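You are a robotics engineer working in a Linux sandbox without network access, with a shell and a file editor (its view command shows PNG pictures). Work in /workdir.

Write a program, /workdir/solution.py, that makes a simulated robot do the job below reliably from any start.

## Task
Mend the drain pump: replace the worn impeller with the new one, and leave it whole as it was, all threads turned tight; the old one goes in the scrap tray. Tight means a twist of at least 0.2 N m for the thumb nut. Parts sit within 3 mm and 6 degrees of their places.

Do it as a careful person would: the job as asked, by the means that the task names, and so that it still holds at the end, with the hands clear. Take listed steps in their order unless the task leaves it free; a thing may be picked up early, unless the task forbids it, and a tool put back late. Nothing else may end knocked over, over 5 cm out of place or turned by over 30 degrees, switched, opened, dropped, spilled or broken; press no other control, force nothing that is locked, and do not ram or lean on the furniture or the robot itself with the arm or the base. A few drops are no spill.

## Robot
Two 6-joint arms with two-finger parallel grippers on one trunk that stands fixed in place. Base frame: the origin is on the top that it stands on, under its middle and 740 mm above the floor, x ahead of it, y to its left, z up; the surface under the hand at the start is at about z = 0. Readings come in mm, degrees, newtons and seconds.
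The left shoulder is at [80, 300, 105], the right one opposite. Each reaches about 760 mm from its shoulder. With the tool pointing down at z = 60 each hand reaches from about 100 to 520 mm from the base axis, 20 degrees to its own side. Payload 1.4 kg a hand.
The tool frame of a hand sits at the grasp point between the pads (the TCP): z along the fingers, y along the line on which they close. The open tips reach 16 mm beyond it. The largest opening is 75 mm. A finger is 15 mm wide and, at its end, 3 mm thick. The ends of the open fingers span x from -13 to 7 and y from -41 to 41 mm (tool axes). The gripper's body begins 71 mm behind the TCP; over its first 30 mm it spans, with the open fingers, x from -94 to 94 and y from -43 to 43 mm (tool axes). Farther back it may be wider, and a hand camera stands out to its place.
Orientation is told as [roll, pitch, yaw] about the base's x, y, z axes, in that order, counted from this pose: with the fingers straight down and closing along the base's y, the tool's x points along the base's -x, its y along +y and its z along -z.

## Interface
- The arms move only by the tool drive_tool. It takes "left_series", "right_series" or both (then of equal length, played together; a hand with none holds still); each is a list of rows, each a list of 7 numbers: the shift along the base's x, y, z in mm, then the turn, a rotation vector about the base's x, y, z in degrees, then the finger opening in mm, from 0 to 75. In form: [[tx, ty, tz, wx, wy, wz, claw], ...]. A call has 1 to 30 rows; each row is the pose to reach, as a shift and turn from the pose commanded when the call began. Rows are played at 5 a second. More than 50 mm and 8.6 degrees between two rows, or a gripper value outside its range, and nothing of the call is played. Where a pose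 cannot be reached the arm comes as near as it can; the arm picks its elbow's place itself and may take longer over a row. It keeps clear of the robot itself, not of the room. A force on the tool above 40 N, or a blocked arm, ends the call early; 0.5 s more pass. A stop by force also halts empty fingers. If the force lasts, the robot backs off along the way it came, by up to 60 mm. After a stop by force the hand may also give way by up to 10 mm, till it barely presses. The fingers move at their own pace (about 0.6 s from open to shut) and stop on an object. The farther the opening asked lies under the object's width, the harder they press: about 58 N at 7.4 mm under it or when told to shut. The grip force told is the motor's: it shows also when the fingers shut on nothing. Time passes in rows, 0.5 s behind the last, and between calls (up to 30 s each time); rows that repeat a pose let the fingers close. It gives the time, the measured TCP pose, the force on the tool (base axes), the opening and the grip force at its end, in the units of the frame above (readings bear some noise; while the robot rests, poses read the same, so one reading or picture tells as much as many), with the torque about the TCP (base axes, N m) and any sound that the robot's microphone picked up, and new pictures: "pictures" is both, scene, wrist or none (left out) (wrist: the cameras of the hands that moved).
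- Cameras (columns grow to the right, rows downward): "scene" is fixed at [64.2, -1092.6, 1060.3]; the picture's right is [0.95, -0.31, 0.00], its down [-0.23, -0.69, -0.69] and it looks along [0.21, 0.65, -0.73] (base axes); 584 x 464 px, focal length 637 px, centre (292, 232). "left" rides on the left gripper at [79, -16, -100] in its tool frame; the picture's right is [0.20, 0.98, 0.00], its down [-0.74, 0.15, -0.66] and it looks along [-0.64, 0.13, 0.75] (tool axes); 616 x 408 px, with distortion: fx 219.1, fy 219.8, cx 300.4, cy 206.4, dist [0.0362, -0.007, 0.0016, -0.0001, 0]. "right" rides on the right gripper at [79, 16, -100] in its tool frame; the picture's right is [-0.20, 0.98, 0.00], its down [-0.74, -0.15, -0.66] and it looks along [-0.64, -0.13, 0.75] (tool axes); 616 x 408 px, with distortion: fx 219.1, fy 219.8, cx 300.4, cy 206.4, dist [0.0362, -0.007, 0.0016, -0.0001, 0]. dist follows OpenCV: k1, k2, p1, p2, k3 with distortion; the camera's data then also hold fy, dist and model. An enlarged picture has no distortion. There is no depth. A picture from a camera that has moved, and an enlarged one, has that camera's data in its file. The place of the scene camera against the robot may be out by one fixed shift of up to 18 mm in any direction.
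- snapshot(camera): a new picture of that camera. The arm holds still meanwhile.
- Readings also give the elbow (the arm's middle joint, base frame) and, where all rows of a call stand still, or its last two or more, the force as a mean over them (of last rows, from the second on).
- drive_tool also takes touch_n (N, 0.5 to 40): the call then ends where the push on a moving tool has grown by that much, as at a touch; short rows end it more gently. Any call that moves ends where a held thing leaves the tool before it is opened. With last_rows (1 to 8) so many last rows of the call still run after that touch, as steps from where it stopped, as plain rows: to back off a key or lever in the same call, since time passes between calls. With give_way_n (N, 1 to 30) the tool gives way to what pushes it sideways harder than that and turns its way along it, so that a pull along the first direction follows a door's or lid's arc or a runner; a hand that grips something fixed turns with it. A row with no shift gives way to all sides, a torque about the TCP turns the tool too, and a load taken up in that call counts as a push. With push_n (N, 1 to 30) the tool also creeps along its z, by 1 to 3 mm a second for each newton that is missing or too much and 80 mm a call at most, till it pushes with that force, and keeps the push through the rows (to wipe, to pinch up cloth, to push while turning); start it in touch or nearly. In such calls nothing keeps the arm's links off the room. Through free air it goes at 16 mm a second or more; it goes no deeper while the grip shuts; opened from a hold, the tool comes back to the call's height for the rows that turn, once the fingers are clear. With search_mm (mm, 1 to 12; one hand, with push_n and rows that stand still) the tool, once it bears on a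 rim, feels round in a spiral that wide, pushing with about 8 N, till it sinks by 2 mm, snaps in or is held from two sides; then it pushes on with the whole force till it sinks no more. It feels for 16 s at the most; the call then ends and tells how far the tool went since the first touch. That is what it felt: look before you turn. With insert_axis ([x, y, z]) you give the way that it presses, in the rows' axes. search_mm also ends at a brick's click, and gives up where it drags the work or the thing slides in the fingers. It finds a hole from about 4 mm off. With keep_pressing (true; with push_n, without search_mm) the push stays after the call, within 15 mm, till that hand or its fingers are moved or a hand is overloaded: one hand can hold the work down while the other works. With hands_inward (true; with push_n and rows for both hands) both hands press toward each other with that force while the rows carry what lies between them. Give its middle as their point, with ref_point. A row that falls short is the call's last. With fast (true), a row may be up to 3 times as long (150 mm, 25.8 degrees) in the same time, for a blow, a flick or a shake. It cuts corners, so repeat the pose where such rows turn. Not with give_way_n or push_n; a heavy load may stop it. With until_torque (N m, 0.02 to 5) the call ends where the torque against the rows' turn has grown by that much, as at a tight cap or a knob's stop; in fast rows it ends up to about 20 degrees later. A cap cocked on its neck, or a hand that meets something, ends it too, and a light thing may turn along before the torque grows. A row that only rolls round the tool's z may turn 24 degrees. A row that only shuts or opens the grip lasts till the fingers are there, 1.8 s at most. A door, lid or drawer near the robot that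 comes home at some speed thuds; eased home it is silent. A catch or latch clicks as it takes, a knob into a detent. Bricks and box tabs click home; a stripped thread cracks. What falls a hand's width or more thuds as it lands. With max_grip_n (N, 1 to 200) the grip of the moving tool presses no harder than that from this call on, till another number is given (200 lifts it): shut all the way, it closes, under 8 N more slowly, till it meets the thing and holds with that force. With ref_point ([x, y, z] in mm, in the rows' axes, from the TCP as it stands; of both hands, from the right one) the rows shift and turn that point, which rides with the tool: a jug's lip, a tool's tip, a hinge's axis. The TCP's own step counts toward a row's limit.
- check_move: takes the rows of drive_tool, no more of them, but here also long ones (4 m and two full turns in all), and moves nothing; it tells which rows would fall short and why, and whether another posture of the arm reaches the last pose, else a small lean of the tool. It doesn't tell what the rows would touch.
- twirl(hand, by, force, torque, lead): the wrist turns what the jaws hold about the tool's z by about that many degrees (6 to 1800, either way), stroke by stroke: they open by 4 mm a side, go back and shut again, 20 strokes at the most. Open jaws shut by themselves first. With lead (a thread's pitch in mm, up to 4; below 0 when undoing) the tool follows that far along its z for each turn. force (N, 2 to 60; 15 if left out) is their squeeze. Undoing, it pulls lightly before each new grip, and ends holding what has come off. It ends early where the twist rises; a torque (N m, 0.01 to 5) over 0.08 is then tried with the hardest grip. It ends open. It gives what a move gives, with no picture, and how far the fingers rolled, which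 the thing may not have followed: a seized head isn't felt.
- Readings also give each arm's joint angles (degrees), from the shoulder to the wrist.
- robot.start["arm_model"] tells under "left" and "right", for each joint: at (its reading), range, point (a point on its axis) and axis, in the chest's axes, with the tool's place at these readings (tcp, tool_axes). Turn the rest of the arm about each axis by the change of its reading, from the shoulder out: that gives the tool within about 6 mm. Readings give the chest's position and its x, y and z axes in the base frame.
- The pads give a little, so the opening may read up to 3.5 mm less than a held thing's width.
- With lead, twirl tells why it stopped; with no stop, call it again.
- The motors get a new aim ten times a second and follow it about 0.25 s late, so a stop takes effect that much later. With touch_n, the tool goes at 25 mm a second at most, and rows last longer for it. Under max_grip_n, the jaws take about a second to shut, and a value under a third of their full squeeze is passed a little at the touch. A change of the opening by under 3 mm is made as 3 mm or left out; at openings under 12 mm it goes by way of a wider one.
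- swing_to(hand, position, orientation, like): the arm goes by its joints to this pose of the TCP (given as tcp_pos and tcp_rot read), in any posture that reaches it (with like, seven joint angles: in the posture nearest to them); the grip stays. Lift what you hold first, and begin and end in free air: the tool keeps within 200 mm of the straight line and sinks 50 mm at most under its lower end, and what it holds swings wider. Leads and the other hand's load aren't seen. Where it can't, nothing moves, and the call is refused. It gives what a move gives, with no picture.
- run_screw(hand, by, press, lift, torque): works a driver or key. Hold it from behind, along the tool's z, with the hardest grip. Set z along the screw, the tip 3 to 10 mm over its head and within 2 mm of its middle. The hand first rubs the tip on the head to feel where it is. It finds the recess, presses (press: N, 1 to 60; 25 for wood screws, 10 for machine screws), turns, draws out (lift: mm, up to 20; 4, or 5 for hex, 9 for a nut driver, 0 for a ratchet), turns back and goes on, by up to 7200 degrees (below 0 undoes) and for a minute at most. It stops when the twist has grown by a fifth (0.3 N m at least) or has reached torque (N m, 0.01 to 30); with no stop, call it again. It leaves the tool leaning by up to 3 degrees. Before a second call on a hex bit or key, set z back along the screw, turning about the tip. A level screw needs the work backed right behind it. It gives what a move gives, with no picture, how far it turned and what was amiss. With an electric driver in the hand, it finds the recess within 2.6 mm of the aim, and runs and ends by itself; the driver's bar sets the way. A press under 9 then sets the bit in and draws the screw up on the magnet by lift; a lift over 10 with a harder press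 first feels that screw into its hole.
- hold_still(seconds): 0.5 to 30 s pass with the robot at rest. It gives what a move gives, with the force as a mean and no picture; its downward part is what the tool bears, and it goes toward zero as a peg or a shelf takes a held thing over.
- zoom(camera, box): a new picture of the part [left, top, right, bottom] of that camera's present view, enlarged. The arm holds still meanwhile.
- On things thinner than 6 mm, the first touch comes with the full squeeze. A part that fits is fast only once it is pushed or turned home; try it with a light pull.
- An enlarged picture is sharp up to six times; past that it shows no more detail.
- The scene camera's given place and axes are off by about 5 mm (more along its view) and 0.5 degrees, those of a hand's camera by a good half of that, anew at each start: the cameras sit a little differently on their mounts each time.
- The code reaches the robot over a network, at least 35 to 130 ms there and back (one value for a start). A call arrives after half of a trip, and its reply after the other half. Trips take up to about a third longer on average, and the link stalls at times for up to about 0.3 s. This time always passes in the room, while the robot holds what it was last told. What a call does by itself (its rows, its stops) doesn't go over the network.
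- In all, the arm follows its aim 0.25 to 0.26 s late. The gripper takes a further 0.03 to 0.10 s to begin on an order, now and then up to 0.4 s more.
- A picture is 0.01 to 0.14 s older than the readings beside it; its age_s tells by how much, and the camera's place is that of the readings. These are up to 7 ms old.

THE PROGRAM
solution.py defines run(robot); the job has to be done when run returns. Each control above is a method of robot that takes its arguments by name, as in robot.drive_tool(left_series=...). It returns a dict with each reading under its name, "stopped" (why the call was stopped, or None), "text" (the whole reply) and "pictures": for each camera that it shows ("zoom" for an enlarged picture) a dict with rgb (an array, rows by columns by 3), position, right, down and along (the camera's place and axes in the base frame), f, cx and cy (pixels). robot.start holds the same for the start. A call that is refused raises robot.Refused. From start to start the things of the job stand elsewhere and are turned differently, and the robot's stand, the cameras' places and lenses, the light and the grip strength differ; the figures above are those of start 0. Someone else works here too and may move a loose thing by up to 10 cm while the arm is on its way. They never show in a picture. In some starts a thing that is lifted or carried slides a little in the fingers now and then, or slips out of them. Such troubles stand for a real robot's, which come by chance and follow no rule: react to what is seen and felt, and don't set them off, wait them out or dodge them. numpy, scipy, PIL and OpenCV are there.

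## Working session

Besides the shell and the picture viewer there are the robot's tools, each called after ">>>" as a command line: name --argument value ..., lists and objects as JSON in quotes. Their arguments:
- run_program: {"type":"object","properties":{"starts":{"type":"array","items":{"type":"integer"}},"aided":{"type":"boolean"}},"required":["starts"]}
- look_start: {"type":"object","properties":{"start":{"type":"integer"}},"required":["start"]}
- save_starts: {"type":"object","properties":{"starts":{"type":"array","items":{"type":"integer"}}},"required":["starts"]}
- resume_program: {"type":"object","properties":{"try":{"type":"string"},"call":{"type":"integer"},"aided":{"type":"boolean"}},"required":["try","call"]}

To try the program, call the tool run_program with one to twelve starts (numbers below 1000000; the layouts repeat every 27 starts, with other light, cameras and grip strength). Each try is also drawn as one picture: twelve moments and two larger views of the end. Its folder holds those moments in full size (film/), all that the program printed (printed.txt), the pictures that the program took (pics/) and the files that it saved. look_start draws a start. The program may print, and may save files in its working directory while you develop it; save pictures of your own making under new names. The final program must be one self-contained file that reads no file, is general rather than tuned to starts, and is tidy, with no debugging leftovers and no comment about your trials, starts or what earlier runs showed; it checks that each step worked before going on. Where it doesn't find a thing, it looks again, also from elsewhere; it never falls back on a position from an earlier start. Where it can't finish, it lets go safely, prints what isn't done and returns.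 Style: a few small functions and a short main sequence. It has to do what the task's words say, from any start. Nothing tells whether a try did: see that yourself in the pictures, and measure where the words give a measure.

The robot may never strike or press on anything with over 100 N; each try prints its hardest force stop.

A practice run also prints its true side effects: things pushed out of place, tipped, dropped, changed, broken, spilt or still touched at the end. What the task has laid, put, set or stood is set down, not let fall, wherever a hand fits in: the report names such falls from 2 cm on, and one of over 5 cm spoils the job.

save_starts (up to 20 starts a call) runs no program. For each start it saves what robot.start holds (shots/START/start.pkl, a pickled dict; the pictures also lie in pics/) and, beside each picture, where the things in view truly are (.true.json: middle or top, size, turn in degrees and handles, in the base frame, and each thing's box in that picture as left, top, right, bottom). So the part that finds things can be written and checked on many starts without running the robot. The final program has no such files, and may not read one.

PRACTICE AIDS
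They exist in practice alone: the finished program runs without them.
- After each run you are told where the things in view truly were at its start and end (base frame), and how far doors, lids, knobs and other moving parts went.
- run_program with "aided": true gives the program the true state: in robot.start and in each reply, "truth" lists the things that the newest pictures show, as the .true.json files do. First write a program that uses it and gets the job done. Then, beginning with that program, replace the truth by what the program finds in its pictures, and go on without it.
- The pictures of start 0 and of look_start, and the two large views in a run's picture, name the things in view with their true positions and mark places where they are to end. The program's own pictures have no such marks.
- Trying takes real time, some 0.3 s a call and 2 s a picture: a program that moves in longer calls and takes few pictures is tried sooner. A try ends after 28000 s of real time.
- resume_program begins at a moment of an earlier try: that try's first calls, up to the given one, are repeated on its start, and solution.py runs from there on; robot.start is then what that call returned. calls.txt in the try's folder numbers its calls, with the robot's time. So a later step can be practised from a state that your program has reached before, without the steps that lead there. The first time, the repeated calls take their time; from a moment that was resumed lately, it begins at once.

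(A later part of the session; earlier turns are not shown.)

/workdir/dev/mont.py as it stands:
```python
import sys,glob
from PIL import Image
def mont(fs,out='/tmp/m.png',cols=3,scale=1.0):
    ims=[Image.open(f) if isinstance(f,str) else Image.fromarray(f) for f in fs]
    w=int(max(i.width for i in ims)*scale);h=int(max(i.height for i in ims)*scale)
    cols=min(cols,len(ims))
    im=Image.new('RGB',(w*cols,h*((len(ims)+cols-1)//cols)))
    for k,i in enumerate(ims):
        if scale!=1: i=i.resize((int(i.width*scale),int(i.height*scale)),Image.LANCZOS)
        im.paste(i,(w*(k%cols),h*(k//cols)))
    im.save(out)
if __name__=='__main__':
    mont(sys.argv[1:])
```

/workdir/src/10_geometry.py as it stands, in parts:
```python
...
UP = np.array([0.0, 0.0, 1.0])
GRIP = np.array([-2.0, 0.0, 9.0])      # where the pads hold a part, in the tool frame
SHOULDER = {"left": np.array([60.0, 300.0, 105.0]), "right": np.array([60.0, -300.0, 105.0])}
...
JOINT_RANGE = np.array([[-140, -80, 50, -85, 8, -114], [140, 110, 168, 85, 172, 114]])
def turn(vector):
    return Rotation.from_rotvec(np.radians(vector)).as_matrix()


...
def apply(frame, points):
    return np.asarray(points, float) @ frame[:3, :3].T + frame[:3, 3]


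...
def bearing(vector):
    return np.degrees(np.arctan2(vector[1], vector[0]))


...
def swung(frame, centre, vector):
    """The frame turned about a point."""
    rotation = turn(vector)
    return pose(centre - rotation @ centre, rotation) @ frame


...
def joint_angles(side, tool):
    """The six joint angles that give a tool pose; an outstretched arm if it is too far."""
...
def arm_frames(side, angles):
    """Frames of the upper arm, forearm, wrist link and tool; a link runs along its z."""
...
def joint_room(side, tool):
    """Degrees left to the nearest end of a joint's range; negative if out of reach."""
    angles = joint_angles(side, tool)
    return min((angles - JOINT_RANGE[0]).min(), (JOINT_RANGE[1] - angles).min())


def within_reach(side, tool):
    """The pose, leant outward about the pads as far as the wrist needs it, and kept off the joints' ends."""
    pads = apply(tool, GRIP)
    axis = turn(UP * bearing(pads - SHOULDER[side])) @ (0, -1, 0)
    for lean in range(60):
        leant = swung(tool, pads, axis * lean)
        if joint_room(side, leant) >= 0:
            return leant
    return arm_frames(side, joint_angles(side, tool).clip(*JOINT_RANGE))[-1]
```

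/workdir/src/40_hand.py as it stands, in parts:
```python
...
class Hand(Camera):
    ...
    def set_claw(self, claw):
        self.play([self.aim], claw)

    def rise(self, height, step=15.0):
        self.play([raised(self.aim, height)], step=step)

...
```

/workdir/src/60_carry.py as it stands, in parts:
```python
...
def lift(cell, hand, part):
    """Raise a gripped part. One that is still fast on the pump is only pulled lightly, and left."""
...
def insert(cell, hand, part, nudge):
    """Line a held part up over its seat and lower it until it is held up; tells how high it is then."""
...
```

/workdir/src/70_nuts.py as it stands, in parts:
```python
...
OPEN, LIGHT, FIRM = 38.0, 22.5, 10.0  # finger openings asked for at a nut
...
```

```bash
cd /workdir && cat src/50_cell* src/60_carry*
```

```text
# ---------------------------------------------------------------- what stands where

GOOD, SURE = 0.55, 0.65  # quality of a fit that confirms a part, and of one that finds it anew


class Cell:
    """The hands, the parts and the map of the bench."""

    def __init__(self, robot):
        self.hands, self.scene = [Hand(robot, side) for side in SHOULDER], Camera(robot, "scene")
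        on_plate = upright(z=PLATE_TOP)
        self.pump = Part("pump", MOTOR, 360)
        self.tray = Part("scrap tray", TRAY, 90)
        self.cover = Part("cover", COVER, 360, 40, 32.5, 32, on_plate)
        self.worn = Part("worn impeller", impeller("worn"), 60, 22, 18, 15, on_plate)
        self.new = Part("new impeller", impeller("white"), 60, 22, 18, 15, on_plate)
        self.nuts = [Part("thumb nut", NUT, 15, 13, 25.4, 12, raised(stud, NUT_SEAT), [NUT_FLIPPED, *NUT_LYING])
                     for stud in STUDS]
        self.parts = [self.pump, self.tray, self.cover, self.worn, self.new, *self.nuts]
        for part in (self.cover, self.worn, *self.nuts):
            part.settle(part.seat, self.pump)
        self.busy, self.bare, self.clutter = self.hands[0], np.zeros(CELLS.shape[:2], bool), np.zeros((0, 4))

    def standing(self):
        """The parts that are known to be on the bench or on each other."""
        return [part for part in self.parts if part.known and part.carrier not in self.hands]

    def held(self, hand):
        return [part for part in self.parts if part.carrier is hand]

    def over_seat(self, part):
        return (inv(self.pump.pose @ part.seat) @ part.pose)[2, 3]

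    def joined(self, part):
        """A part; the pump together with all that is home on it."""
        return [part] + [rider for rider in self.parts if rider.carrier is part is self.pump
                         and not rider.lost and np.allclose(rider.local, rider.seat)]

    def whole(self, part):
        return part.model + [solid for rider in self.joined(part)[1:] for solid in placed(rider.local, rider.model)]

    def surroundings(self, part, camera):
        """What may hide a part.

        Parked nuts are left out, since one may have been taken for another. The tray is taken to be
        lower than it is, so that its floor cannot swallow what lies on it.
        """
        rest = [other for other in self.parts if other.known and other not in self.joined(part)
                and (other.carrier or other not in self.nuts)]
        return camera.body() + [solid for other in rest
                                for solid in placed(raised(other.pose, -10 * (other is self.tray)), other.model)]

    def expect(self, part, slack):
        """Where a part should be, and the slack of that guess."""
        if part.carrier is self.pump:
            return self.pump.pose @ raised(part.seat, self.over_seat(part)), (1.5, slack, 1, 2)
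        if part.carrier in self.hands:
            return part.pose, (slack, slack, slack / 2, slack / 2)
        return levelled(part.pose, part.middle), (slack, slack, 2, 4)

    def see(self, camera, view, part, slack, ways=()):
        """Correct a part's pose from a view, trying it also in other `ways`; tells whether it is there."""
        guess, slack = self.expect(part, slack)
        frame, quality = best_fit(view, self.whole(part), [guess] + [guess @ way for way in ways],
                                  self.surroundings(part, camera), slack)
        note("   see", DEV['n'], part.name, quality, place_of(frame), euler(frame), true_of(part, frame))  # dev
        if part in self.nuts and part.carrier is self.pump:
            frame = slid_onto(self.pump.pose @ part.seat, frame, apply(frame, UP * part.grip), place_of(view.camera))
        if quality > GOOD:
            part.settle(frame, part.carrier)
        return quality > GOOD

    def spot(self, camera, view, part, area=True):
        """Try the likeliest places in a view for a part that is on the bench."""
        allowed = area & (np.minimum(*(distances(hand.shoulder) for hand in self.hands)) < 680)
        yaws = range(0, part.period, 15)
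        for place in candidates(view, self.whole(part), yaws, allowed):
            close = camera.look(place + UP * 0.7 * part.height, part.radius + 30)
            guesses = [upright(*place, yaw) @ attitude for yaw in yaws for attitude in part.attitudes]
            size = part.radius * close.f / norm(place - place_of(close.camera))
            frame, quality = best_fit(close, self.whole(part), guesses, camera.body(),
                                      (max(12, 0.35 * part.radius), 12, 2, 8), due=0.9 * size)
            note("   spot", DEV['n'], part.name, quality, place_of(frame), euler(frame), true_of(part, frame))  # dev
            if quality > SURE and abs(frame[2, 3]) < 50:
                part.settle(frame, None)
                return True
        return False

    def map_clutter(self):
        """Take whatever is neither bare bench nor a part for an obstacle that rises from its rim."""
        for part in self.standing():
            self.bare |= distances(part.middle) < part.foot + 15
        depth = distance_transform_edt(~self.bare)[::3, ::3] * CELL
        rim = (depth > CELL) & (depth < 150)
        self.clutter = np.column_stack([CELLS[::3, ::3][rim][:, :2], np.full(rim.sum(), 15.0),
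                                        np.minimum(40 + 3 * depth[rim], 270)])

    def posts(self, hand):
        """All that a hand has to keep clear of, as upright cylinders: x, y, radius, top."""
        parts = [part for part in self.parts if part in self.standing() or part is self.pump]
        return np.vstack([self.clutter, (0, 0, 50, 900), (0, 0, 1e4, 0)]
                         + [(*arm.shoulder[:2], 50, 140 if arm is hand else 350) for arm in self.hands]
                         + [(*part.middle[:2], part.radius, part.pose[2, 3] + part.height) for part in parts])


def clearances(posts, points):
    """The distance of each point from the nearest post; negative inside one."""
    beside = norm(points[:, None, :2] - posts[:, :2], axis=2) - posts[:, 2]
    above = points[:, None, 2] - posts[:, 3]
    return (np.hypot(beside.clip(0), above.clip(0)) + np.maximum(beside, above).clip(None, 0)).min(1)


def strain(hand, posts, tool, lift):
    """How awkward it is to stand at a pose and to go up from it."""
    wrist = arm_frames(hand.name, joint_angles(hand.name, tool))[2]
    gaps = clearances(posts, np.vstack([apply(tool, HULL), apply(wrist, WRIST_HULL)]))
    crowding = ((50 - gaps).clip(0) ** 2).sum() / 100 + (10 - gaps.min()).clip(0) ** 2
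    room = min(joint_room(hand.name, tool), joint_room(hand.name, raised(tool, lift)))
    return crowding + 2 * max(3 - room, 0) ** 2


def retire(cell):
    """Take the busy hand up and out of the way."""
    if not np.allclose(cell.busy.aim, cell.busy.rest):
        travel(cell, cell.busy, cell.busy.home)
        cell.busy.play([cell.busy.rest], swing=8)


def travel(cell, hand, goal, claw=None):
    """Take a hand up, across and down to a pose, once the other one is out of the way."""
    if cell.busy is not hand:
        retire(cell)
        cell.busy = hand
    if np.allclose(hand.aim, hand.rest):
        hand.play([hand.home], swing=8)
    rim = np.array([turn(UP * angle)[:, 0] for angle in range(0, 360, 45)])
    points = np.vstack([HULL, TIPS] + [apply(part.local, rim * part.radius) for part in cell.held(hand)])
    posts = cell.posts(hand)
    for level in range(90, 211, 10):
        start, end = (joint_angles(hand.name, within_reach(hand.name, raised(
            tool, max(level - apply(tool, GRIP)[2], 0)))) for tool in (hand.aim, goal))
        across = [arm_frames(hand.name, angles)[-1] for angles in np.linspace(start, end, 6)]
        if min(clearances(posts, apply(tool, points)).min() for tool in across) > 25:
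            break
    note(" travel", hand.name, "level", level, apply(goal, GRIP), joint_angles(hand.name, goal))  # dev
    claw = hand.claw if claw is None else claw
    hand.play(across + [goal], [hand.claw] + [claw] * 6)


def viewpoints(cell, azimuths):
    """Move the hands from perch to perch, and give the camera that has a new view each time."""
    for hand in sorted(cell.hands, key=lambda hand: hand is not cell.busy):
        travel(cell, hand, hand.home)
        yield hand
        for azimuth in azimuths:
            travel(cell, hand, hand.perch(-azimuth * np.sign(hand.shoulder[1])))
            yield hand
    retire(cell)
    yield cell.scene


def find(cell, part):
    """Look for a part on the bench: from where the hand is, then from elsewhere."""
    for camera in itertools.chain([cell.busy], viewpoints(cell, (20, 50))):
        if cell.spot(camera, camera.overview(), part):
            return
    raise Trouble(f"the {part.name} is not to be found")


def survey(cell):
    """Calibrate the hand cameras, map the bench, and find the pump, the tray and the new impeller."""
    for hand in cell.hands:
        hand.rise(40)
        hand.play([hand.home])
        hand.sync()
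    for camera in viewpoints(cell, (38,)):
        if camera in cell.hands:
            camera.calibrate()
        view = camera.overview()
        area = distances(place_of(view.camera)) < camera.scope
        cell.bare |= view.bare_cells() & area | cell.scene.overview().bare_cells()
        for part in cell.parts:
            if part.lost:
                cell.spot(camera, view, part, area)
    for part in cell.parts:
        if part.lost:
            find(cell, part)
    cell.map_clutter()


# ---------------------------------------------------------------- taking, setting down and fitting

NEAR, FAR = 4, 18  # mm that a part may be off after a small move and after a long one
HOPELESS = 250  # effort beyond which a grip is not tried
NUDGES = (0, 0), (1.4, 0), (-1.4, 0), (0, 1.4), (0, -1.4)  # mm; tried in turn on a part that does not go home


def sight(cell, hand, part, slack, base=None):
    """From one close picture, correct the pose of a part and of the one that it is on or above."""
    base = base or (cell.pump if part.carrier is cell.pump else part)
    middle = 0.6 * part.middle + 0.4 * base.middle
    view = hand.look(middle, 1.3 * norm(part.middle - middle) + part.radius + 8 + 1.5 * slack)
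    axis, ways = base.pose[:3, 2], [NUT_FLIPPED] if base in cell.nuts else yawed(-12, -6, 6, 12)
    if not cell.see(hand, view, base, slack, ways if slack > NEAR else ()):
        raise base.missing()
    if axis @ base.pose[:3, 2] < 0:
        raise Trouble(f"the {base.name} is the other way round")
    if part is not base and not any(cell.see(hand, view, part, doubt) for doubt in (2, 8)):
        raise part.missing()


def line_up(hand, look, goal, tolerance):
    """Look and move by turns until the hand stands at the pose that `goal` gives."""
    for attempt in range(10):
        look(NEAR if attempt else FAR)
        miss = apply(goal(), GRIP) - apply(hand.pose, GRIP)
        turned = norm(turn_between(hand.pose, goal()))
        note("  miss", miss, turned, hand.sag * 10)  # dev
        if max(norm(miss[:2]), abs(miss[2]) / 2, turned / 2) < tolerance * (1 + 0.15 * attempt):
            return
        hand.reach(goal())
    raise Trouble("the hand does not come to rest where it should")


def effort(hand, posts, tool, lift):
    return strain(hand, posts, tool, lift) + (joint_angles(hand.name, tool)[5] / 50) ** 2


def plan_grip(cell, part, target):
    """The hand, and its pose in the part's frame, that best serve both to take and to deliver it."""
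    options = []
    for hand, lean in itertools.product(cell.hands, (10, 18, 26, 34, 42)):
        posts, grips = cell.posts(hand), [gripping(UP * part.grip, yaw, lean) for yaw in range(0, 360, 15)]
        taking, giving = ([effort(hand, posts, frame @ grip, part.entry + 15) for grip in grips]
                          for frame in (part.pose, target))
        stride = part.period // 15
        options += [(taking[i] + min(giving[i % stride::stride]) + (lean / 15) ** 2 + 8 * (hand is not cell.busy),
                     hand, grip) for i, grip in enumerate(grips)]
    cost, hand, grip = min(options, key=lambda option: option[0])
    note(" plan", part.name, cost, hand.name)  # dev
    if cost > HOPELESS:
        raise (cell.pump if part.carrier is cell.pump else part).missing()
    return hand, grip


def best_turn(cell, part, target):
    """Of the ways in which a held part may stand at a target, the easiest, in the target's frame."""
    hand, posts = part.carrier, cell.posts(part.carrier)
    return min(part.turns(), key=lambda way: effort(hand, posts, target @ way @ inv(part.local), part.entry + 15))


def hover(cell, part):
    """Take a hand to where it has a good look at a part."""
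    hand, grip = plan_grip(cell, part, part.pose)
    travel(cell, hand, raised(part.pose @ grip, 50), 75)
    return hand


def straddle(cell, hand, part, grip, claw):
    """Bring the open fingers down on both sides of a part."""
    above = part.height - part.grip + 10
    travel(cell, hand, raised(grip(), above + 30), claw)
    line_up(hand, lambda slack: sight(cell, hand, part, slack), lambda: raised(grip(), above), 1.3)
    hand.rise(apply(grip(), GRIP)[2] - apply(hand.pose, GRIP)[2], step=7)


def lift(cell, hand, part):
    """Raise a gripped part. One that is still fast on the pump is only pulled lightly, and left."""
    before, pull = hand.pose[2, 3], (3.5 if part in cell.nuts else 7) + 0.013 * norm(part.middle - hand.shoulder)
    support, local = part.carrier, part.local
    part.settle(part.pose, hand)
    hand.rise(pull, step=4)
    note("  lift", hand.pose[2, 3] - before)  # dev
    if support is cell.pump:
        if hand.pose[2, 3] < before + 3:
            part.carrier, part.local = support, local
            hand.rise(-pull)
            return False
        hand.rise(part.entry + 5, step=4)
    return True


def pick(cell, hand, part, grip):
    """Grip a part with the tool at a pose in the part's frame, and lift it."""
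    straddle(cell, hand, part, lambda: part.pose @ grip, part.width + 16)
    sight(cell, hand, part, 2 * NEAR)
    hand.set_claw(part.width - 5)
    if not hand.grips or abs(hand.gap - part.width) > 3.5:
        raise part.missing()
    if not lift(cell, hand, part):
        raise Trouble(f"the {part.name} does not come off")


def let_go(part, support):
    hand = part.carrier
    part.settle(part.pose, support)
    hand.set_claw(part.width + 16)
    hand.rise(part.height - part.grip + 25, step=8)


def parking_spot(cell, hand, part, space=60):
    """A pose on the bare bench near a part, with space for the hand and within its easy reach."""
    free = cell.bare.copy()
    for other in cell.standing():
        if other is not part:
            free &= distances(other.middle) > other.foot
    room = distance_transform_edt(free) * CELL - part.radius
    cost = (distances(part.middle) + 4 * (abs(distances(hand.shoulder) - 300) - 70).clip(0)
            + 3 * (space - room).clip(0) + 1000 * (room < 25))
    spot = CELLS[np.unravel_index(cost.argmin(), cost.shape)]
    return upright(*spot, yaw_of(part.pose) + bearing(spot - hand.shoulder) - bearing(part.middle - hand.shoulder))


def check_bare(cell, hand, part, spot):
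    """Make sure that nothing has come to lie where a part is to be set down. No spot is tried twice."""
    view, near = hand.overview(), distances(place_of(spot)) < part.radius + 8
    eye, solids = place_of(view.camera), hand.body() + placed(part.pose, part.model)
    open_to_view = np.zeros_like(near)
    open_to_view[near] = (first_hit(solids, eye, CELLS[near] - eye)[0] < 0) & view.shows(view.pixel(CELLS[near]))
    covered = binary_opening(open_to_view & ~view.bare_cells(), iterations=2)
    note("  covered", covered.sum(), open_to_view.sum(), near.sum())  # dev
    cell.bare &= ~covered & (distances(place_of(spot)) > 10)
    if covered.any():
        raise Trouble(f"something lies where the {part.name} was to go")


def put_down(cell, part, support, target):
    """Lower a held part onto the pose that `target` gives, until it stands, and let it go."""
    hand, way = part.carrier, best_turn(cell, part, target())
    travel(cell, hand, raised(target() @ way @ inv(part.local), 50))
    if support:
        sight(cell, hand, support, FAR)
    else:
        check_bare(cell, hand, part, target())
    if cell.see(hand, hand.look(part.middle, part.radius + 20), part, 2 * NEAR):
        hand.reach(raised(target() @ way @ inv(part.local), 16))
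    held_up = hand.lower(24 + part.pose[2, 3] - target()[2, 3])
    if held_up < 5:
        raise Trouble(f"the {part.name} found nothing to stand on")
    hand.rise(held_up - 2)
    let_go(part, support)
    sight(cell, hand, part, 2 * NEAR)


def tumble(cell, nut):
    """Take a nut that has fallen over and set it down upright, or else on its side and facing the hand."""
    options, leans = [], (-36, 0, 36)
    yaws = bearing(nut.pose[:3, 2]) + np.arange(0, 360, 180 if tilt_of(nut.pose) < 135 else 30)
    for hand in cell.hands:
        posts, spot = cell.posts(hand), apply(parking_spot(cell, hand, nut, 120), UP * nut.grip)
        picks, drops = ([(tool, effort(hand, posts, tool, 20)) for tool in tools] for tools in (
            [gripping(nut.middle, yaw, lean) for yaw in yaws for lean in leans],
            [gripping(spot, yaw, lean) for yaw in range(0, 360, 20) for lean in leans]))
        for (take_at, taking), (drop_at, dropping) in itertools.product(picks, drops):
            end = drop_at @ inv(take_at) @ nut.pose
            facing = end[:2, 2] @ (spot - hand.shoulder)[:2] / norm((spot - hand.shoulder)[:2])
            if abs(wrapped(tilt_of(end), 90)) < 27 and tilt_of(end) < 135:
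                left_to_do = (120 + 30 * facing) * (tilt_of(end) > 45)
                options.append((taking + dropping + left_to_do, hand, inv(nut.pose) @ take_at, end))
    cost, hand, grip, end = min(options, key=lambda option: option[0])
    note(" tumble", cost, hand.name, tilt_of(nut.pose), tilt_of(end), joint_angles(hand.name, nut.pose @ grip), place_of(end))  # dev
    if cost > 150 + HOPELESS:
        raise nut.missing()
    pick(cell, hand, nut, grip)
    put_down(cell, nut, None, lambda: end)


def take(cell, part, target):
    for _ in range(4):
        if tilt_of(part.pose) < 45:
            hand, grip = plan_grip(cell, part, target)
            return pick(cell, hand, part, grip)
        tumble(cell, part)
    raise Trouble(f"the {part.name} does not stand up")


def insert(cell, hand, part, nudge):
    """Line a held part up over its seat and lower it until it is held up; tells how high it is then."""
    def goal():
        return cell.pump.pose @ raised(part.seat, part.entry + 4) @ nudge @ inv(part.local)

    def look(slack):
        sight(cell, hand, part, slack, cell.pump)
        sight(cell, hand, part, 2)

    line_up(hand, look, goal, 0.6)
    note("  lined", true_rel(cell, part))  # dev
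    held_up = hand.lower(part.entry + 20)
    look(NEAR)
    note("  inserted", held_up, true_rel(cell, part))  # dev
    hand.rise(held_up - 2)
    return cell.over_seat(part)


def put_on_pump(cell, part, rests_at):
    """Thread a held part onto its studs or shaft, until it is at most `rests_at` over its seat."""
    hand = part.carrier
    part.seat = part.seat @ best_turn(cell, part, cell.pump.pose @ part.seat)
    travel(cell, hand, cell.pump.pose @ raised(part.seat, part.entry + 29) @ inv(part.local))
    nudges = [upright(x, y, 0, 50 * (x + y) / part.radius) for x, y in NUDGES]
    if part is cell.new:
        nudges += yawed(30, 15, -15)  # the corners of the shaft may point elsewhere
    for nudge in nudges:
        height = insert(cell, hand, part, nudge)
        if height < rests_at:
            let_go(part, cell.pump)
            sight(cell, hand, part, NEAR)
            note("  released", true_rel(cell, part))  # dev
            return
        hand.rise(part.entry + 10 - height, step=4)
    raise Trouble(f"the {part.name} does not go home")
```

```bash
cd /workdir && cat src/70_nuts* src/80_main*; cat dev/build.sh; cat dev/devtools.py; cat dev/lib.py
```

```text
# ---------------------------------------------------------------- turning the nuts

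PITCH, THREAD = 1.0, 6.0  # mm a turn; height over the seat at which a nut leaves its thread
OPEN, LIGHT, FIRM = 38.0, 22.5, 10.0  # finger openings asked for at a nut
PINCH, PAD_RATE = 23.0, 7.8  # N of the light grip, which slips on a seated nut; N per mm of the opening
TWIST = 0.38  # N m, beyond the joints' friction


def plan_strokes(cell, nut):
    """The hand, its lean and the yaws (in the pump's frame) between which it best turns a nut."""
    options = []
    for hand, lean in itertools.product(cell.hands, (10, 15, 20, 25)):
        posts = cell.posts(hand)
        yaws = bearing(nut.middle - hand.shoulder) - yaw_of(cell.pump.pose) + np.arange(-110, 111, 10)
        strains = [strain(hand, posts, cell.pump.pose @ gripping(apply(nut.seat, UP * nut.grip), yaw, lean), 12)
                   for yaw in yaws]
        options += [(max(strains[i - 1:j + 2]) + 500 / (j - i) + (lean / 10) ** 2, hand, lean, yaws[i], yaws[j])
                    for i, j in itertools.combinations(range(1, len(yaws) - 1), 2) if j - i >= 6]
    note(" strokes", [round(float(v)) if not isinstance(v, Hand) else v.name for v in min(options, key=lambda option: option[0])])  # dev
    return min(options, key=lambda option: option[0])[1:]


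class Strokes:
    """A hand at a nut that turns it stroke by stroke; `way` is 1 to undo it and -1 to do it up."""

    def __init__(self, cell, nut, way):
        self.cell, self.nut, self.way, self.offset = cell, nut, way, np.zeros(3)
        self.hand, self.lean, *ends = plan_strokes(cell, nut)
        self.start, self.sweep = ends[way < 0], ends[1] - ends[0]
        self.lead, self.friction = PITCH * self.sweep / 360, []
        straddle(cell, self.hand, nut, lambda: self.grip(self.sweep / 2), OPEN)
        self.go_back(self.sweep / 2, gain=0.9)
        for _ in range(3):
            if norm(self.miss) > 1.5:
                self.go_back(self.sweep / 2, gain=0.7)
        self.hand.set_claw(LIGHT)
        self.light = LIGHT + np.clip((self.hand.read("gripper_force") - PINCH) / PAD_RATE, -1.3, 1.3)
        self.hand.set_claw(OPEN)

    @property
    def height(self):
        return self.cell.over_seat(self.nut)

    def grip(self, angle, press=0.0):
        """The tool's pose on the nut, so many degrees into a stroke."""
        point = place_of(self.nut.local) + UP * (self.nut.grip + self.way * PITCH * angle / 360 - press)
        return pose(self.offset) @ self.cell.pump.pose @ gripping(point, self.start + self.way * angle, self.lean)

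    def twist(self):
        return -self.way * self.hand.read("ft_torque")[2]

    def way_forth(self, press):
        return [self.grip(a, press) for a in (*np.linspace(0, self.sweep, 1 + int(np.ceil(self.sweep / 20))), self.sweep)]

    def way_back(self, angle):
        """Back to the start of the stroke and a little beyond, so that the joints' friction is taken up."""
        return [self.grip(a) for a in (angle, *np.linspace(angle, -10, 2 + int(angle / 20))[1:], 0)]

    def go_back(self, angle, gain=0.4):
        self.hand.play(self.way_back(angle), OPEN, swing=21)
        self.correct(gain)

    def correct(self, gain=0.4):
        """See where the nut is now, and centre the next stroke on it."""
        sight(self.cell, self.hand, self.nut, NEAR)
        self.miss = apply(self.grip(0), GRIP) - self.offset - apply(self.hand.pose, GRIP)
        self.offset = self.offset + gain * self.miss
        self.friction.append(self.twist())
        note("  stroke", self.height, self.miss, self.twist(), true('drain pump motor'), true_of(self.nut, self.nut.pose), int(time.time() - DEV['t0']))  # dev

    def quick(self, tighter=0.0, press=0.0):
        forth, back = self.way_forth(press), self.way_back(self.sweep)
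        claws = [OPEN] + [self.light - tighter] * len(forth) + [OPEN] * len(back)
        self.hand.play([self.grip(0)] + forth + back, claws, swing=21)
        self.correct()

    def draw_off(self):
        """A stroke with a light pull; tells whether the nut has come off."""
        self.hand.play([self.grip(0)] * 2, [OPEN, self.light])
        self.hand.play(self.way_forth(-2), swing=21)
        if lift(self.cell, self.hand, self.nut):
            return True
        self.go_back(self.sweep)
        return False

    def creep(self, angles, claw, limit, press=0.0):
        """Turn in steps until the twist has grown to a limit; gives the last angle and the twist."""
        self.hand.set_claw(claw)
        for angle in angles:
            self.hand.play([self.grip(angle, press)] * 2, swing=21)
            twist = self.twist() - np.median(self.friction)
            note("   creep", angle, twist, turn_between(self.hand.aim, self.hand.pose)[2], self.hand.read("force"), self.hand.gap)  # dev
            if twist > limit:
                break
        return angle, twist

    def careful(self):
        """A stroke that stops where the nut meets its seat and then tightens; tells whether it is tight."""
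        before = self.cell.pump.pose
        angle, twist = self.creep(np.arange(20, self.sweep, 20), self.light, 0.13)
        if twist > 0.13:
            angle, twist = self.creep(angle + np.arange(0, 25, 2), FIRM, TWIST, press=8)
            self.hand.play([self.grip(angle - 2)])
        self.hand.set_claw(OPEN)
        self.go_back(angle)
        pump_slides = abs(turn_between(before, self.cell.pump.pose)[2]) > 4
        return twist > (0.7 * TWIST if pump_slides else TWIST)


def unscrew(cell, nut):
    """Turn a nut up its thread until the hand has it."""
    strokes = Strokes(cell, nut, 1)
    first = strokes.height
    for turned in np.arange(0, 3600, strokes.sweep):
        stuck = turned > 350 and strokes.height < first + 0.5
        if strokes.height < THREAD - 1.6 and turned < 2400:
            strokes.quick(tighter=stuck * turned / 250)
        elif strokes.draw_off():
            return
    raise Trouble("a thumb nut does not come undone")


def screw_tight(cell, nut):
    strokes = Strokes(cell, nut, -1)
    seated_by = 360 * (strokes.height + 1) / PITCH
    for turned in np.arange(0, 4500, strokes.sweep):
        if strokes.height > 1.1 + strokes.lead and turned < seated_by:
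            strokes.quick(press=2 * (strokes.height > THREAD - 1))
        elif strokes.careful():
            strokes.hand.rise(30, step=8)
            return
    raise Trouble("a thumb nut does not get tight")


# ---------------------------------------------------------------- the job

TRIES = 10


def study(cell, part):
    """See from close by which way the outlet points, so that the cover can be put back that way."""
    hand = hover(cell, part)
    if not cell.see(hand, hand.look(cell.pump.middle, 110), cell.pump, FAR, yawed(120, 240)):
        raise cell.pump.missing()


def park(cell, part):
    """Take a part off the pump and stand it on the bench."""
    if part.carrier is cell.pump and part in cell.nuts:
        unscrew(cell, part)
    elif part.carrier is cell.pump:
        take(cell, part, parking_spot(cell, cell.busy, part))
    if part.carrier in cell.hands:
        spot = parking_spot(cell, part.carrier, part)
        put_down(cell, part, None, lambda: spot)


def confirm(cell, part):
    """See that a part lies on the pump or in the tray, as it is thought to."""
    if part.carrier is cell.tray:
        sight(cell, hover(cell, part), cell.tray, FAR)
    sight(cell, cell.busy, part, FAR)


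def scrap(cell, part):
    """Lay a part in the tray, or see that it still lies there."""
    if part.carrier is cell.tray:
        return confirm(cell, part)
    if part.carrier not in cell.hands:
        take(cell, part, cell.tray.pose @ TRAY_FLOOR)
    put_down(cell, part, cell.tray, lambda: cell.tray.pose @ TRAY_FLOOR)


def mount(cell, part):
    """Put a part on the pump, and do it up if it is a nut."""
    rests_at = THREAD + 2.5 if part in cell.nuts else 3
    if part.carrier not in cell.hands and (part.carrier is not cell.pump or cell.over_seat(part) > rests_at):
        take(cell, part, cell.pump.pose @ part.seat)
    if part.carrier in cell.hands:
        put_on_pump(cell, part, rests_at)
    if cell.over_seat(part) > rests_at:
        raise Trouble(f"the {part.name} has not gone home")
    if part in cell.nuts:
        screw_tight(cell, part)
    part.local = part.seat


def seen_on(cell, part, support, local):
    """Whether a missing part shows on the pump or the tray, about at a pose in that one's frame."""
    before = part.carrier, part.local
    part.carrier, part.local = support, local
    with contextlib.suppress(Trouble):
        confirm(cell, part)
    if part.lost:
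        part.carrier, part.local = before
    return part.known


def recover(cell, part):
    """Look for a missing part on its studs or shaft, in the tray, and on the bench."""
    over_pump = part.seat is not None and norm((part.middle - cell.pump.middle)[:2]) < 100
    if over_pump and seen_on(cell, part, cell.pump, raised(part.seat, THREAD / 2)):
        return
    if part is cell.worn and seen_on(cell, part, cell.tray, TRAY_FLOOR):
        return
    find(cell, part)


def back_off(cell):
    """After trouble: let go of whatever is not carried, and rise."""
    hand = cell.busy
    for part in cell.held(hand):
        if not hand.grips:
            part.settle(part.pose, None)
        part.lost = not hand.grips
    if not cell.held(hand):
        hand.set_claw(np.clip(hand.gap + 12, 45, 75))
    with contextlib.suppress(Trouble):
        hand.rise(45, step=48)
    hand.sync()


def persist(cell, step, part):
    """Do a step; after trouble, back off, find out where things are and try again."""
    for attempt in range(TRIES):
        try:
            if attempt:
                back_off(cell)
            for other in cell.parts:
                if other.lost:
                    recover(cell, other)
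            save_cell(cell)  # dev
            note("STEP", step.__name__, part.name, "call", DEV['calls'], int(time.time() - DEV['t0']))  # dev
            return step(cell, part)
        except Trouble as trouble:
            note("TROUBLE", trouble)  # dev
            reason = trouble
    raise reason


def empty_hand(cell):
    """After giving up: stand whatever is still carried on the bench."""
    for _ in range(TRIES):
        with contextlib.suppress(Trouble):
            back_off(cell)
            for part in cell.held(cell.busy):
                park(cell, part)
            return


def plan(cell):
    return ([(study, cell.cover)] + [(park, nut) for nut in cell.nuts]
            + [(park, cell.cover), (scrap, cell.worn), (mount, cell.new), (mount, cell.cover)]
            + [(mount, nut) for nut in cell.nuts] + [(scrap, cell.worn)])


def run(robot):
    cell = Cell(robot)
    steps = plan(cell)
    try:
        survey(cell)
        while steps:
            persist(cell, *steps[0])
            del steps[0]
    except Trouble as trouble:
        print(f"Gave up: {trouble}. Not done:", ", ".join(f"{step.__name__} the {part.name}" for step, part in steps))
        empty_hand(cell)
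    with contextlib.suppress(Trouble):
        retire(cell)
    note("DONE", DEV['calls'], int(time.time() - DEV['t0']))  # dev
#!/bin/bash
# build.sh [experiment]: dev build; build.sh final: clean build
cd /workdir
if [ "$1" = final ]; then cat src/*.py | grep -v '# dev$' > solution.py
else cat src/*.py dev/devtools.py ${1:+dev/$1.py} > solution.py; fi
python3 -m py_compile solution.py
# ---- dev tools
import pickle, time
from PIL import Image
np.set_printoptions(precision=1, suppress=True, linewidth=220)
DEV = dict(n=0, view=None, truth=[], t0=time.time(), calls=0)
def note(*x):
    with open('log.txt', 'a') as f:
        print(*[round(float(v), 2) if isinstance(v, (float, np.floating)) else v for v in x], file=f)
def mark(view, points, agree):
    if DEV['view'] is not view:
        DEV['view'] = view; DEV['n'] += 1; DEV['im'] = view.rgb.copy()
    for u, g in zip(view.pixel(points), agree):
        cv2.circle(DEV['im'], (int(round(u[0])), int(round(u[1]))), 1, (0, 255, 0) if g else (255, 0, 255), -1)
    Image.fromarray(DEV['im']).save('fit%03d.jpg' % DEV['n'], quality=80)
def seen_truth(reply):
    DEV['truth'] = reply.get('truth', []); DEV['calls'] += 1
def true(*names):
    return [(*[int(v) for v in x['centre']], int(x['yaw']), x['tilt']) for x in DEV['truth'] if x['name'] in names]
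def true_of(part, frame):
    t = true({'pump': 'drain pump motor', 'cover': 'pump cover'}.get(part.name, part.name))
    return min(t, key=lambda x: norm(np.array(x[:2]) - place_of(frame)[:2])) if t else ''
def trace(h, n, options):
    DEV['calls'] += 1
    extra = ' | '.join(l for l in h.reply['text'].split('\n') if not l.startswith(('clock', 'left_', 'right_', 'chest', 'right joints allow', 'left joints allow', 'stops so far')))
    note('    .' if not extra.strip() else '  !!', DEV['calls'], h.reply['clock'], h.name[0], n, h.read('tcp_pos'), 'lag', place_of(h.pose) - place_of(h.aim), 'F', h.read('force'), 'T', (h.read('ft_torque') * 100).astype(int), 'gap', h.gap, float(h.read('gripper_force')), options or '', extra)
def euler(T): return Rotation.from_matrix(T[:3, :3]).as_euler('xyz', degrees=True)
def save_cell(cell, name=None):
    cams = cell.hands + [cell.scene]; robot = cams[0].robot
    keep = [(c, dict(c.__dict__)) for c in cams]
    for c in cams:
        c.robot = None
        if hasattr(c, 'reply'): c.reply = {k: v for k, v in c.reply.items() if k not in ('pictures', 'arm_model')}
    def plain(o):
        d = dict(o.__dict__)
        for k in ('model', 'rough', 'lens', 'robot'): d.pop(k, None)
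        if 'carrier' in d: d['carrier'] = None if o.carrier is None else (cell.parts + cell.hands).index(o.carrier)
        return d
    data = dict(parts=[plain(p) for p in cell.parts], cams=[plain(c) for c in cams], lens=[dict(c.lens.__dict__, rgb=None, looks=None) for c in cams],
                busy=cell.hands.index(cell.busy), bare=np.packbits(cell.bare), clutter=cell.clutter)
    for c, d in keep: c.__dict__.update(d)
    pickle.dump(data, open(name or 'cell%04d.pkl' % DEV['calls'], 'wb'))
def load_cell(robot, path):
    data = pickle.load(open(path, 'rb'))
    class Fake: pass
    fake = Fake(); fake.start = pickle.load(open('/workdir/shots/0/start.pkl', 'rb'))
    cell = Cell(fake)
    for p, d in zip(cell.parts, data['parts']):
        p.local, p.seat, p.lost = d['local'], d['seat'], d['lost']; p.carrier = None if d['carrier'] is None else (cell.parts + cell.hands)[d['carrier']]
    for c, d, l in zip(cell.hands + [cell.scene], data['cams'], data['lens']):
        c.__dict__.update(d); c.robot = robot; c.lens.__dict__.update(l)
    cell.busy = cell.hands[data['busy']]; cell.clutter = data['clutter']
    cell.bare = np.unpackbits(data['bare'])[:cell.bare.size].reshape(cell.bare.shape).astype(bool)
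    return cell
def true_rel(cell, part):
    rel = inv(cell.pump.pose @ part.seat) @ part.pose
    t, p = true_of(part, part.pose), true('drain pump motor')
    out = 'seen %s %s' % (place_of(rel), euler(rel))
    if t and p:
        P = upright(*p[0][:2], 0, p[0][3] * 0 + [x['yaw'] for x in DEV['truth'] if x['name'] == 'drain pump motor'][0])
        out += ' true %s pump %s' % (t, p[0])
    return out
def resume(robot, path, first):
    cell = load_cell(robot, path)
    for step, part in plan(cell)[first:]:
        persist(cell, step, part)
    retire(cell)
    note("DONE")
# offline helpers: exec(open('dev/lib.py').read())
import glob,json,sys,os
sys.path.insert(0,'/workdir/dev')
for _f in sorted(glob.glob('/workdir/src/*.py'))+['/workdir/dev/devtools.py']: exec(compile(open(_f).read(),_f,'exec'))
from mont import mont
from scipy.optimize import least_squares
def note(*x): print(*[round(float(v), 2) if isinstance(v, (float, np.floating)) else v for v in x])
def mark(view,points,agree):
    im=getattr(view,'im',None)
    if im is None: im=view.im=view.rgb.copy()
    for u,g in zip(view.pixel(points),agree): cv2.circle(im,(int(round(u[0])),int(round(u[1]))),1,(0,255,0) if g else (255,0,255),-1)
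def load(f):
    p=json.load(open(f.replace('.png','.json'))); p['rgb']=np.array(Image.open(f).convert('RGB')); return p
def bundle(views,build,D,free,rounds=4,slack=(12,4,4),cols=3):
    """views: [View, guess, others]"""
    for it in range(rounds):
        m=build(D); data=[]
        for v in views:
            v[0].im=None
            T,q=fit(v[0],m,v[1],v[2],slack if it==0 else (2,1,1)); v[1]=T
            if it in (0,rounds-1): print(place_of(T),euler(T),round(q,2))
            sol=placed(T,m); pts,nor,st=visible_edges(v[0],sol,list(v[2])); px=v[0].pixel(pts)
            off,tr=nearest_edges(edge_response(v[0],px,nor,st,10),np.zeros(len(pts)),4 if it<rounds-2 else 2)
            # reference: nearest hull edge of owner
            refs=[]
            cand=[]
            for i,s in enumerate(sol):
                ring=cv2.convexHull(v[0].pixel(s.points).astype(np.float32),returnPoints=False)[:,0]
                cand+=[(i,a,b) for a,b in zip(ring,np.roll(ring,-1))]
            A=np.array([sol[i].points[a] for i,a,b in cand]);B=np.array([sol[i].points[b] for i,a,b in cand])
            for p in pts:
                t=(((p-A)*(B-A)).sum(1)/(((B-A)**2).sum(1)+1e-9)).clip(0,1); k=norm(A+(B-A)*t[:,None]-p,axis=1).argmin(); refs.append((*cand[k],t[k]))
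            data.append((refs,px+nor*off[:,None],nor,tr))
        cache={}
        def res(x):
            key=tuple(x[:len(free)])
            if key not in cache:
                m=build({**D,**dict(zip(free,x))}); cache[key]=[np.array([m[i].points[a]*(1-t)+m[i].points[b]*t for i,a,b,t in d[0]]) for d in data]
            out=[]
            for j,(v,(refs,tg,nor,tr)) in enumerate(zip(views,data)):
                c=x[len(free)+6*j:][:6]; T=pose(c[:3])@swung(v[1],apply(v[1],np.mean(cache[key][j],0)),c[3:])
                out.append(((v[0].pixel(apply(T,cache[key][j]))-tg)*nor).sum(1)*tr)
            return np.concatenate(out+[(x[:len(free)]-[D[k] for k in free])*.5])
        if free:
            s=least_squares(res,np.r_[[D[k] for k in free],np.zeros(6*len(views))],loss='cauchy',f_scale=1.,max_nfev=8,x_scale=1.)
            D.update(zip(free,s.x)); print({k:round(float(D[k]),2) for k in free})
    mont([v[0].im for v in views],cols=cols)
def look_at(view,u,v,r=3): return (view.looks[v-r:v+r+1,u-r:u+r+1].mean((0,1))/LOOK_WEIGHT).round(2).tolist()

DEV['n']=0
def zooms(run):
    return sorted(glob.glob('/workdir/runs/%s/pics/*zoom*.png'%run), key=lambda f:int(os.path.basename(f).split('_')[0]))
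import re
def nums(s): return [float(v) for v in re.findall(r'-?\d+\.?\d*', s)]
def seen(run):
    """list of (n, name, q, frame, line index), lines"""
    L=open('/workdir/runs/%s/log.txt'%run).read().split('\n'); out=[]
    for i,l in enumerate(L):
        m=re.match(r'   (see|spot) (\d+) ([a-z ]+) ([\d.]+) \[(.*?)\] \[(.*?)\]',l)
        if m: out.append((int(m[2]),m[3],float(m[4]),pose(nums(m[5]),Rotation.from_euler('xyz',nums(m[6]),degrees=True).as_matrix()),i))
    return out,L
def last_cell(run):
    return pickle.load(open(sorted(glob.glob('/workdir/runs/%s/cell*.pkl'%run))[-1],'rb'))
def hand_state(L,i):
    while not L[i].startswith(('    .','  !!')): i-=1
    w=L[i].split(); return {'l':0,'r':1}[w[3]], float(L[i].split('gap')[1].split()[0])
def draw_map(cell, dots=(), path='/tmp/m.png'):
    """top view: x up, y left, 0.7 px/mm"""
    im=np.full((680,1120,3),255,np.uint8); P=lambda p:(int(560-p[1]*.7),int(640-p[0]*.7))
    for p in CELLS[cell.bare]: cv2.circle(im,P(p),2,(200,215,235),-1)
    for c in cell.clutter: cv2.circle(im,P(c),4,(int(c[3]*.94),0,int(255-c[3]*.94)),-1)
    for c in cell.posts()[len(cell.clutter):]:
        if c[2]<1000: cv2.circle(im,P(c),int(c[2]*.7),(0,0,0),1)
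    for d in dots: cv2.circle(im,P(d),3,(0,160,0),-1)
    Image.fromarray(im).save(path)
def pump_views(run, step, k=0):
    """(view, frame, others, riders model, line) for each sighting of the pump in the k-th such step"""
    S,L=seen(run); Z=zooms(run); data=last_cell(run)
    st=[i for i,l in enumerate(L) if l.startswith('STEP')]
    mine=[i for i in st if L[i].startswith('STEP '+step)]
    if len(mine)<=k: return
    i0=mine[k]; i1=min([i for i in st if i>i0]+[len(L)])
    cell=load_cell(None,'/workdir/runs/%s/cell%04d.pkl'%(run,int(L[i0].split('call')[1].split()[0])))
    for j,(n,name,q,frame,i) in enumerate(S):
        if not(i0<i<i1 and name=='pump' and L[i].startswith('   see')): continue
        h,gap=hand_state(L,i); c=data['cams'][h]; v=View(load(Z[n-1]),c['correction'])
        others=placed(v.camera@inv(c['mount']@c['correction']),fingers(gap)+PALM)
        riders=[s for r in cell.parts if r.carrier is cell.pump for s in placed(r.local,r.model)]
        if step.startswith('mount') and j+1<len(S) and S[j+1][0]==n:
            m={p.name:p.model for p in cell.parts}[S[j+1][1]]; others=others+placed(S[j+1][3],m)
        yield v,frame,others,riders,q,L[i]
```

```bash
cd /workdir && python3 - <<'E'
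import sys
sys.path.insert(0,'dev'); from ed import *
sub('src/10_geometry.py','''    """The pose, leant outward about the pads as far as the wrist needs it, and kept off the joints' ends."""
    pads = apply(tool, GRIP)
    axis = turn(UP * bearing(pads - SHOULDER[side])) @ (0, -1, 0)
    for lean in range(60):
        leant = swung(tool, pads, axis * lean)
        if joint_room(side, leant) >= 0:
            return leant
    return arm_frames(side, joint_angles(side, tool).clip(*JOINT_RANGE))[-1]
''','''    """The pose, leant outward about the pads as far as elbow and wrist need it, and kept off the joints' ends."""
    pads = apply(tool, GRIP)
    axis = turn(UP * bearing(pads - SHOULDER[side])) @ (0, -1, 0)
    for lean in range(60):
        angles = joint_angles(side, swung(tool, pads, axis * lean))
        if angles[2] >= JOINT_RANGE[0, 2] and angles[3] <= JOINT_RANGE[1, 3]:
            break
    return arm_frames(side, angles.clip(*JOINT_RANGE))[-1]
''')
sub('src/60_carry.py','(joint_angles(hand.name, tool)[5] / 50) ** 2','abs(joint_angles(hand.name, tool)[5] / 45) ** 3')
sub('src/80_main.py','hand.rise(45, step=48)','hand.rise(np.clip(240 - hand.aim[2, 3], 0, 45), step=48)')
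sub('src/70_nuts.py','''        if lift(self.cell, self.hand, self.nut):
            return True
''','''        if lift(self.cell, self.hand, self.nut):
            self.hand.set_claw(FIRM)
            return True
''')
E
cat dev/replay.py | head -40; grep -nE 'STEP|TROUBLE|spot|candidate' runs/040_start140/log.txt | tail -60 | cut -c1-200
```

```text
exec(open('/workdir/dev/lib.py').read())
def note(*x): LAST.append(x)
LAST=[]
class Cam:
    def __init__(s,b): s.b=b
    def body(s): return s.b
def strokes(run):
    S,L=seen(run); Z=zooms(run); data=last_cell(run)
    st=[i for i,l in enumerate(L) if l.startswith('STEP')]+[len(L)]
    for i0,i1 in zip(st,st[1:]):
        if 'thumb nut' not in L[i0]: continue
        lines=[i for i in range(i0,i1) if L[i].startswith('  stroke')]
        if not lines: continue
        cell=load_cell(None,'/workdir/runs/%s/cell%04d.pkl'%(run,int(L[i0].split('call')[1].split()[0])))
        first=[s for s in S if s[4]<lines[0]][-2:]
        if first[0][1]!='pump': continue
        cell.pump.local=first[0][3]
        nut=min(cell.nuts,key=lambda n:norm((cell.pump.pose@n.seat)[:2,3]-first[1][3][:2,3]))
        nut.settle(slid_onto(cell.pump.pose@nut.seat,first[1][3],apply(first[1][3],UP*13),place_of(first[1][3])+UP*100+1),cell.pump)
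        nut.local=raised(nut.seat,nums(L[lines[0]])[0])
        out=[]
        for i in lines:
            n=[s for s in S if s[4]<i][-1][0]
            h,gap=hand_state(L,i); c=data['cams'][h]; v=View(load(Z[n-1]),c['correction'])
            cam=Cam(placed(v.camera@inv(c['mount']@c['correction']),fingers(gap)+PALM))
            LAST.clear()
            a=cell.see(cam,v,cell.pump,NEAR); b=any(cell.see(cam,v,nut,d) for d in (2,8))
            w=nums(L[i].split(')]')[1])
            out.append((w[2]-99,nums(L[i])[0],cell.over_seat(nut),LAST[0][3],LAST[-1][3],[s for s in S if s[0]==n][0][2],n))
        yield L[i0],np.array(out)
if __name__=='__main__':
    for run in sys.argv[1:]:
        for name,o in strokes(run):
            print(run,name[5:10],'n',len(o),'old err %.1f %.1f'%((o[:,1]-o[:,0]).min(),(o[:,1]-o[:,0]).max()),'new err %.1f %.1f'%((o[:,2]-o[:,0]).min(),(o[:,2]-o[:,0]).max()),'q pump old %.2f new %.2f nut %.2f'%(o[:,5].min(),o[:,3].min(),o[:,4].min()),flush=True)
1266:   candidate [ 430. -410.    0.] 0.57
1267:   spot 244 thumb nut 0.71 [ 424.4 -417.    17. ] [ 176.    89.9 -124.1] (439, -407, 12, -1, 161)
1268:STEP mount thumb nut call 786 1888
1274:TROUBLE the thumb nut is not where it should be
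1283:   candidate [ 430. -420.    0.] 0.37
1284:   spot 247 thumb nut 0.58 [ 452.  -418.6   13.5] [-157.4   89.9   -5. ] (439, -407, 12, -1, 161)
1287:   candidate [ 420. -410.    0.] 0.31
1288:   spot 248 thumb nut 0.42 [ 438.8 -401.1   14.8] [ -5.   89.9 177. ] (439, -407, 12, -1, 161)
1291:   candidate [ 570. -270.    0.] 0.39
1292:   spot 249 thumb nut 0.37 [ 570.9 -281.8   23.2] [-179.5   -0.2    5.1] (511, -328, 99, -139, 0)
1293:   candidate [ -5. 350.   0.] 0.3
1294:   spot 250 thumb nut 0.13 [  6.5 350.5  23.9] [ 22.3  90.  172.4] (442, -260, 99, -168, 0)
1308:   candidate [ 430. -410.    0.] 0.57
1309:   spot 251 thumb nut 0.69 [ 424.3 -416.8   16.8] [-167.3   89.9 -108.3] (439, -407, 12, -1, 161)
1310:STEP mount thumb nut call 817 1928
1316:TROUBLE the thumb nut is not where it should be
1323:   candidate [ 425. -410.    0.] 0.35
1324:   spot 254 thumb nut 0.65 [ 440.  -406.8   20.1] [-179.8    0.1    1. ] (439, -407, 12, -1, 161)
1325:STEP mount thumb nut call 826 1940
1330:TROUBLE the thumb nut is the other way round
1334:STEP mount thumb nut call 831 1945
1340:TROUBLE the thumb nut is not where it should be
1347:   candidate [ 435. -415.    0.] 0.61
1348:   spot 258 thumb nut 0.52 [ 432.  -417.2   12.5] [-88.1  85.  -26.3] (439, -407, 12, -1, 161)
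1351:   candidate [ 430. -420.    0.] 0.4
1352:   spot 259 thumb nut 0.31 [ 432.7 -405.3   16.6] [ -2.5  89.7 -63.2] (439, -407, 12, -1, 161)
1355:   candidate [ 420. -410.    0.] 0.32
1356:   spot 260 thumb nut 0.47 [ 440.1 -397.8   12.6] [-176.9   89.8   31.9] (439, -407, 12, -1, 161)
1359:   candidate [ 570. -270.    0.] 0.37
1360:   spot 261 thumb nut 0.33 [ 557.8 -282.1   15.1] [49.9 90.  49.9] (511, -328, 99, -139, 0)
1361:   candidate [ -5. 350.   0.] 0.31
1362:   spot 262 thumb nut 0.03 [ 13.9 350.3  10.3] [ -0.3  90.  179.9] (442, -260, 99, -168, 0)
1376:   candidate [ 430. -410.    0.] 0.57
1377:   spot 263 thumb nut 0.74 [ 430.8 -406.4    4.5] [ 0.2 -0.  -0.2] (439, -407, 12, -1, 161)
1378:STEP mount thumb nut call 863 1993
1385:TROUBLE the thumb nut is not where it should be
1392:   candidate [ 435. -415.    0.] 0.6
1393:   spot 266 thumb nut 0.5 [ 431.  -417.9   12.9] [ 89.   85.  149.2] (439, -407, 12, -1, 161)
1397:   candidate [ 430. -420.    0.] 0.38
1398:   spot 267 thumb nut 0.62 [ 453.  -418.6   13.2] [  38.2   89.8 -169. ] (439, -407, 12, -1, 161)
1401:   candidate [ 420. -410.    0.] 0.32
1402:   spot 268 thumb nut 0.44 [ 428.2 -412.    14.7] [-148.2   90.   -58.2] (439, -407, 12, -1, 161)
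1405:   candidate [ 570. -270.    0.] 0.39
1406:   spot 269 thumb nut 0.29 [ 574.2 -266.1   22.8] [ 30.9  90.  -57.2] (511, -328, 99, -139, 0)
1420:   candidate [ 430. -410.    0.] 0.57
1421:   spot 270 thumb nut 0.74 [ 430.7 -406.4    4.4] [ 0.2 -0.  -0.2] (439, -407, 12, -1, 161)
1422:STEP mount thumb nut call 896 2037
1429:TROUBLE the thumb nut is not where it should be
1436:   candidate [ 435. -415.    0.] 0.56
1437:   spot 273 thumb nut 0.5 [ 430.7 -418.1   12.8] [-89.5  85.  -30.4] (439, -407, 12, -1, 161)
1441:   candidate [ 430. -420.    0.] 0.4
1442:   spot 274 thumb nut 0.59 [ 452.  -418.9   13.7] [-18.4  89.9 134. ] (439, -407, 12, -1, 161)
1445:   candidate [ 420. -410.    0.] 0.31
1446:   spot 275 thumb nut 0.46 [ 440.2 -413.7    9.6] [-92.   85.   29.3] (439, -407, 12, -1, 161)
1449:   candidate [ 565. -270.    0.] 0.41
1450:   spot 276 thumb nut 0.32 [ 571.3 -264.8   24.1] [ -4.8  89.7 -97.6] (511, -328, 99, -139, 0)
1464:   candidate [ 430. -410.    0.] 0.57
1465:   spot 277 thumb nut 0.71 [ 424.3 -416.9   16.9] [ 179.5   89.9 -121.3] (439, -407, 12, -1, 161)
1466:STEP mount thumb nut call 929 2081
1472:TROUBLE the thumb nut is not where it should beTraceback (most recent call last):
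  File "<stdin>", line 3, in <module>
  File "/workdir/dev/ed.py", line 2, in sub
    f='/workdir/src/'+f+'.py'; s=open(f).read(); assert s.count(a)>=1,(f,a); assert n==0 or s.count(a)==n,(f,a,s.count(a)); open(f,'w').write(s.replace(a,b))
                                 ~~~~^^^
FileNotFoundError: [Errno 2] No such file or directory: '/workdir/src/src/10_geometry.py.py'
```

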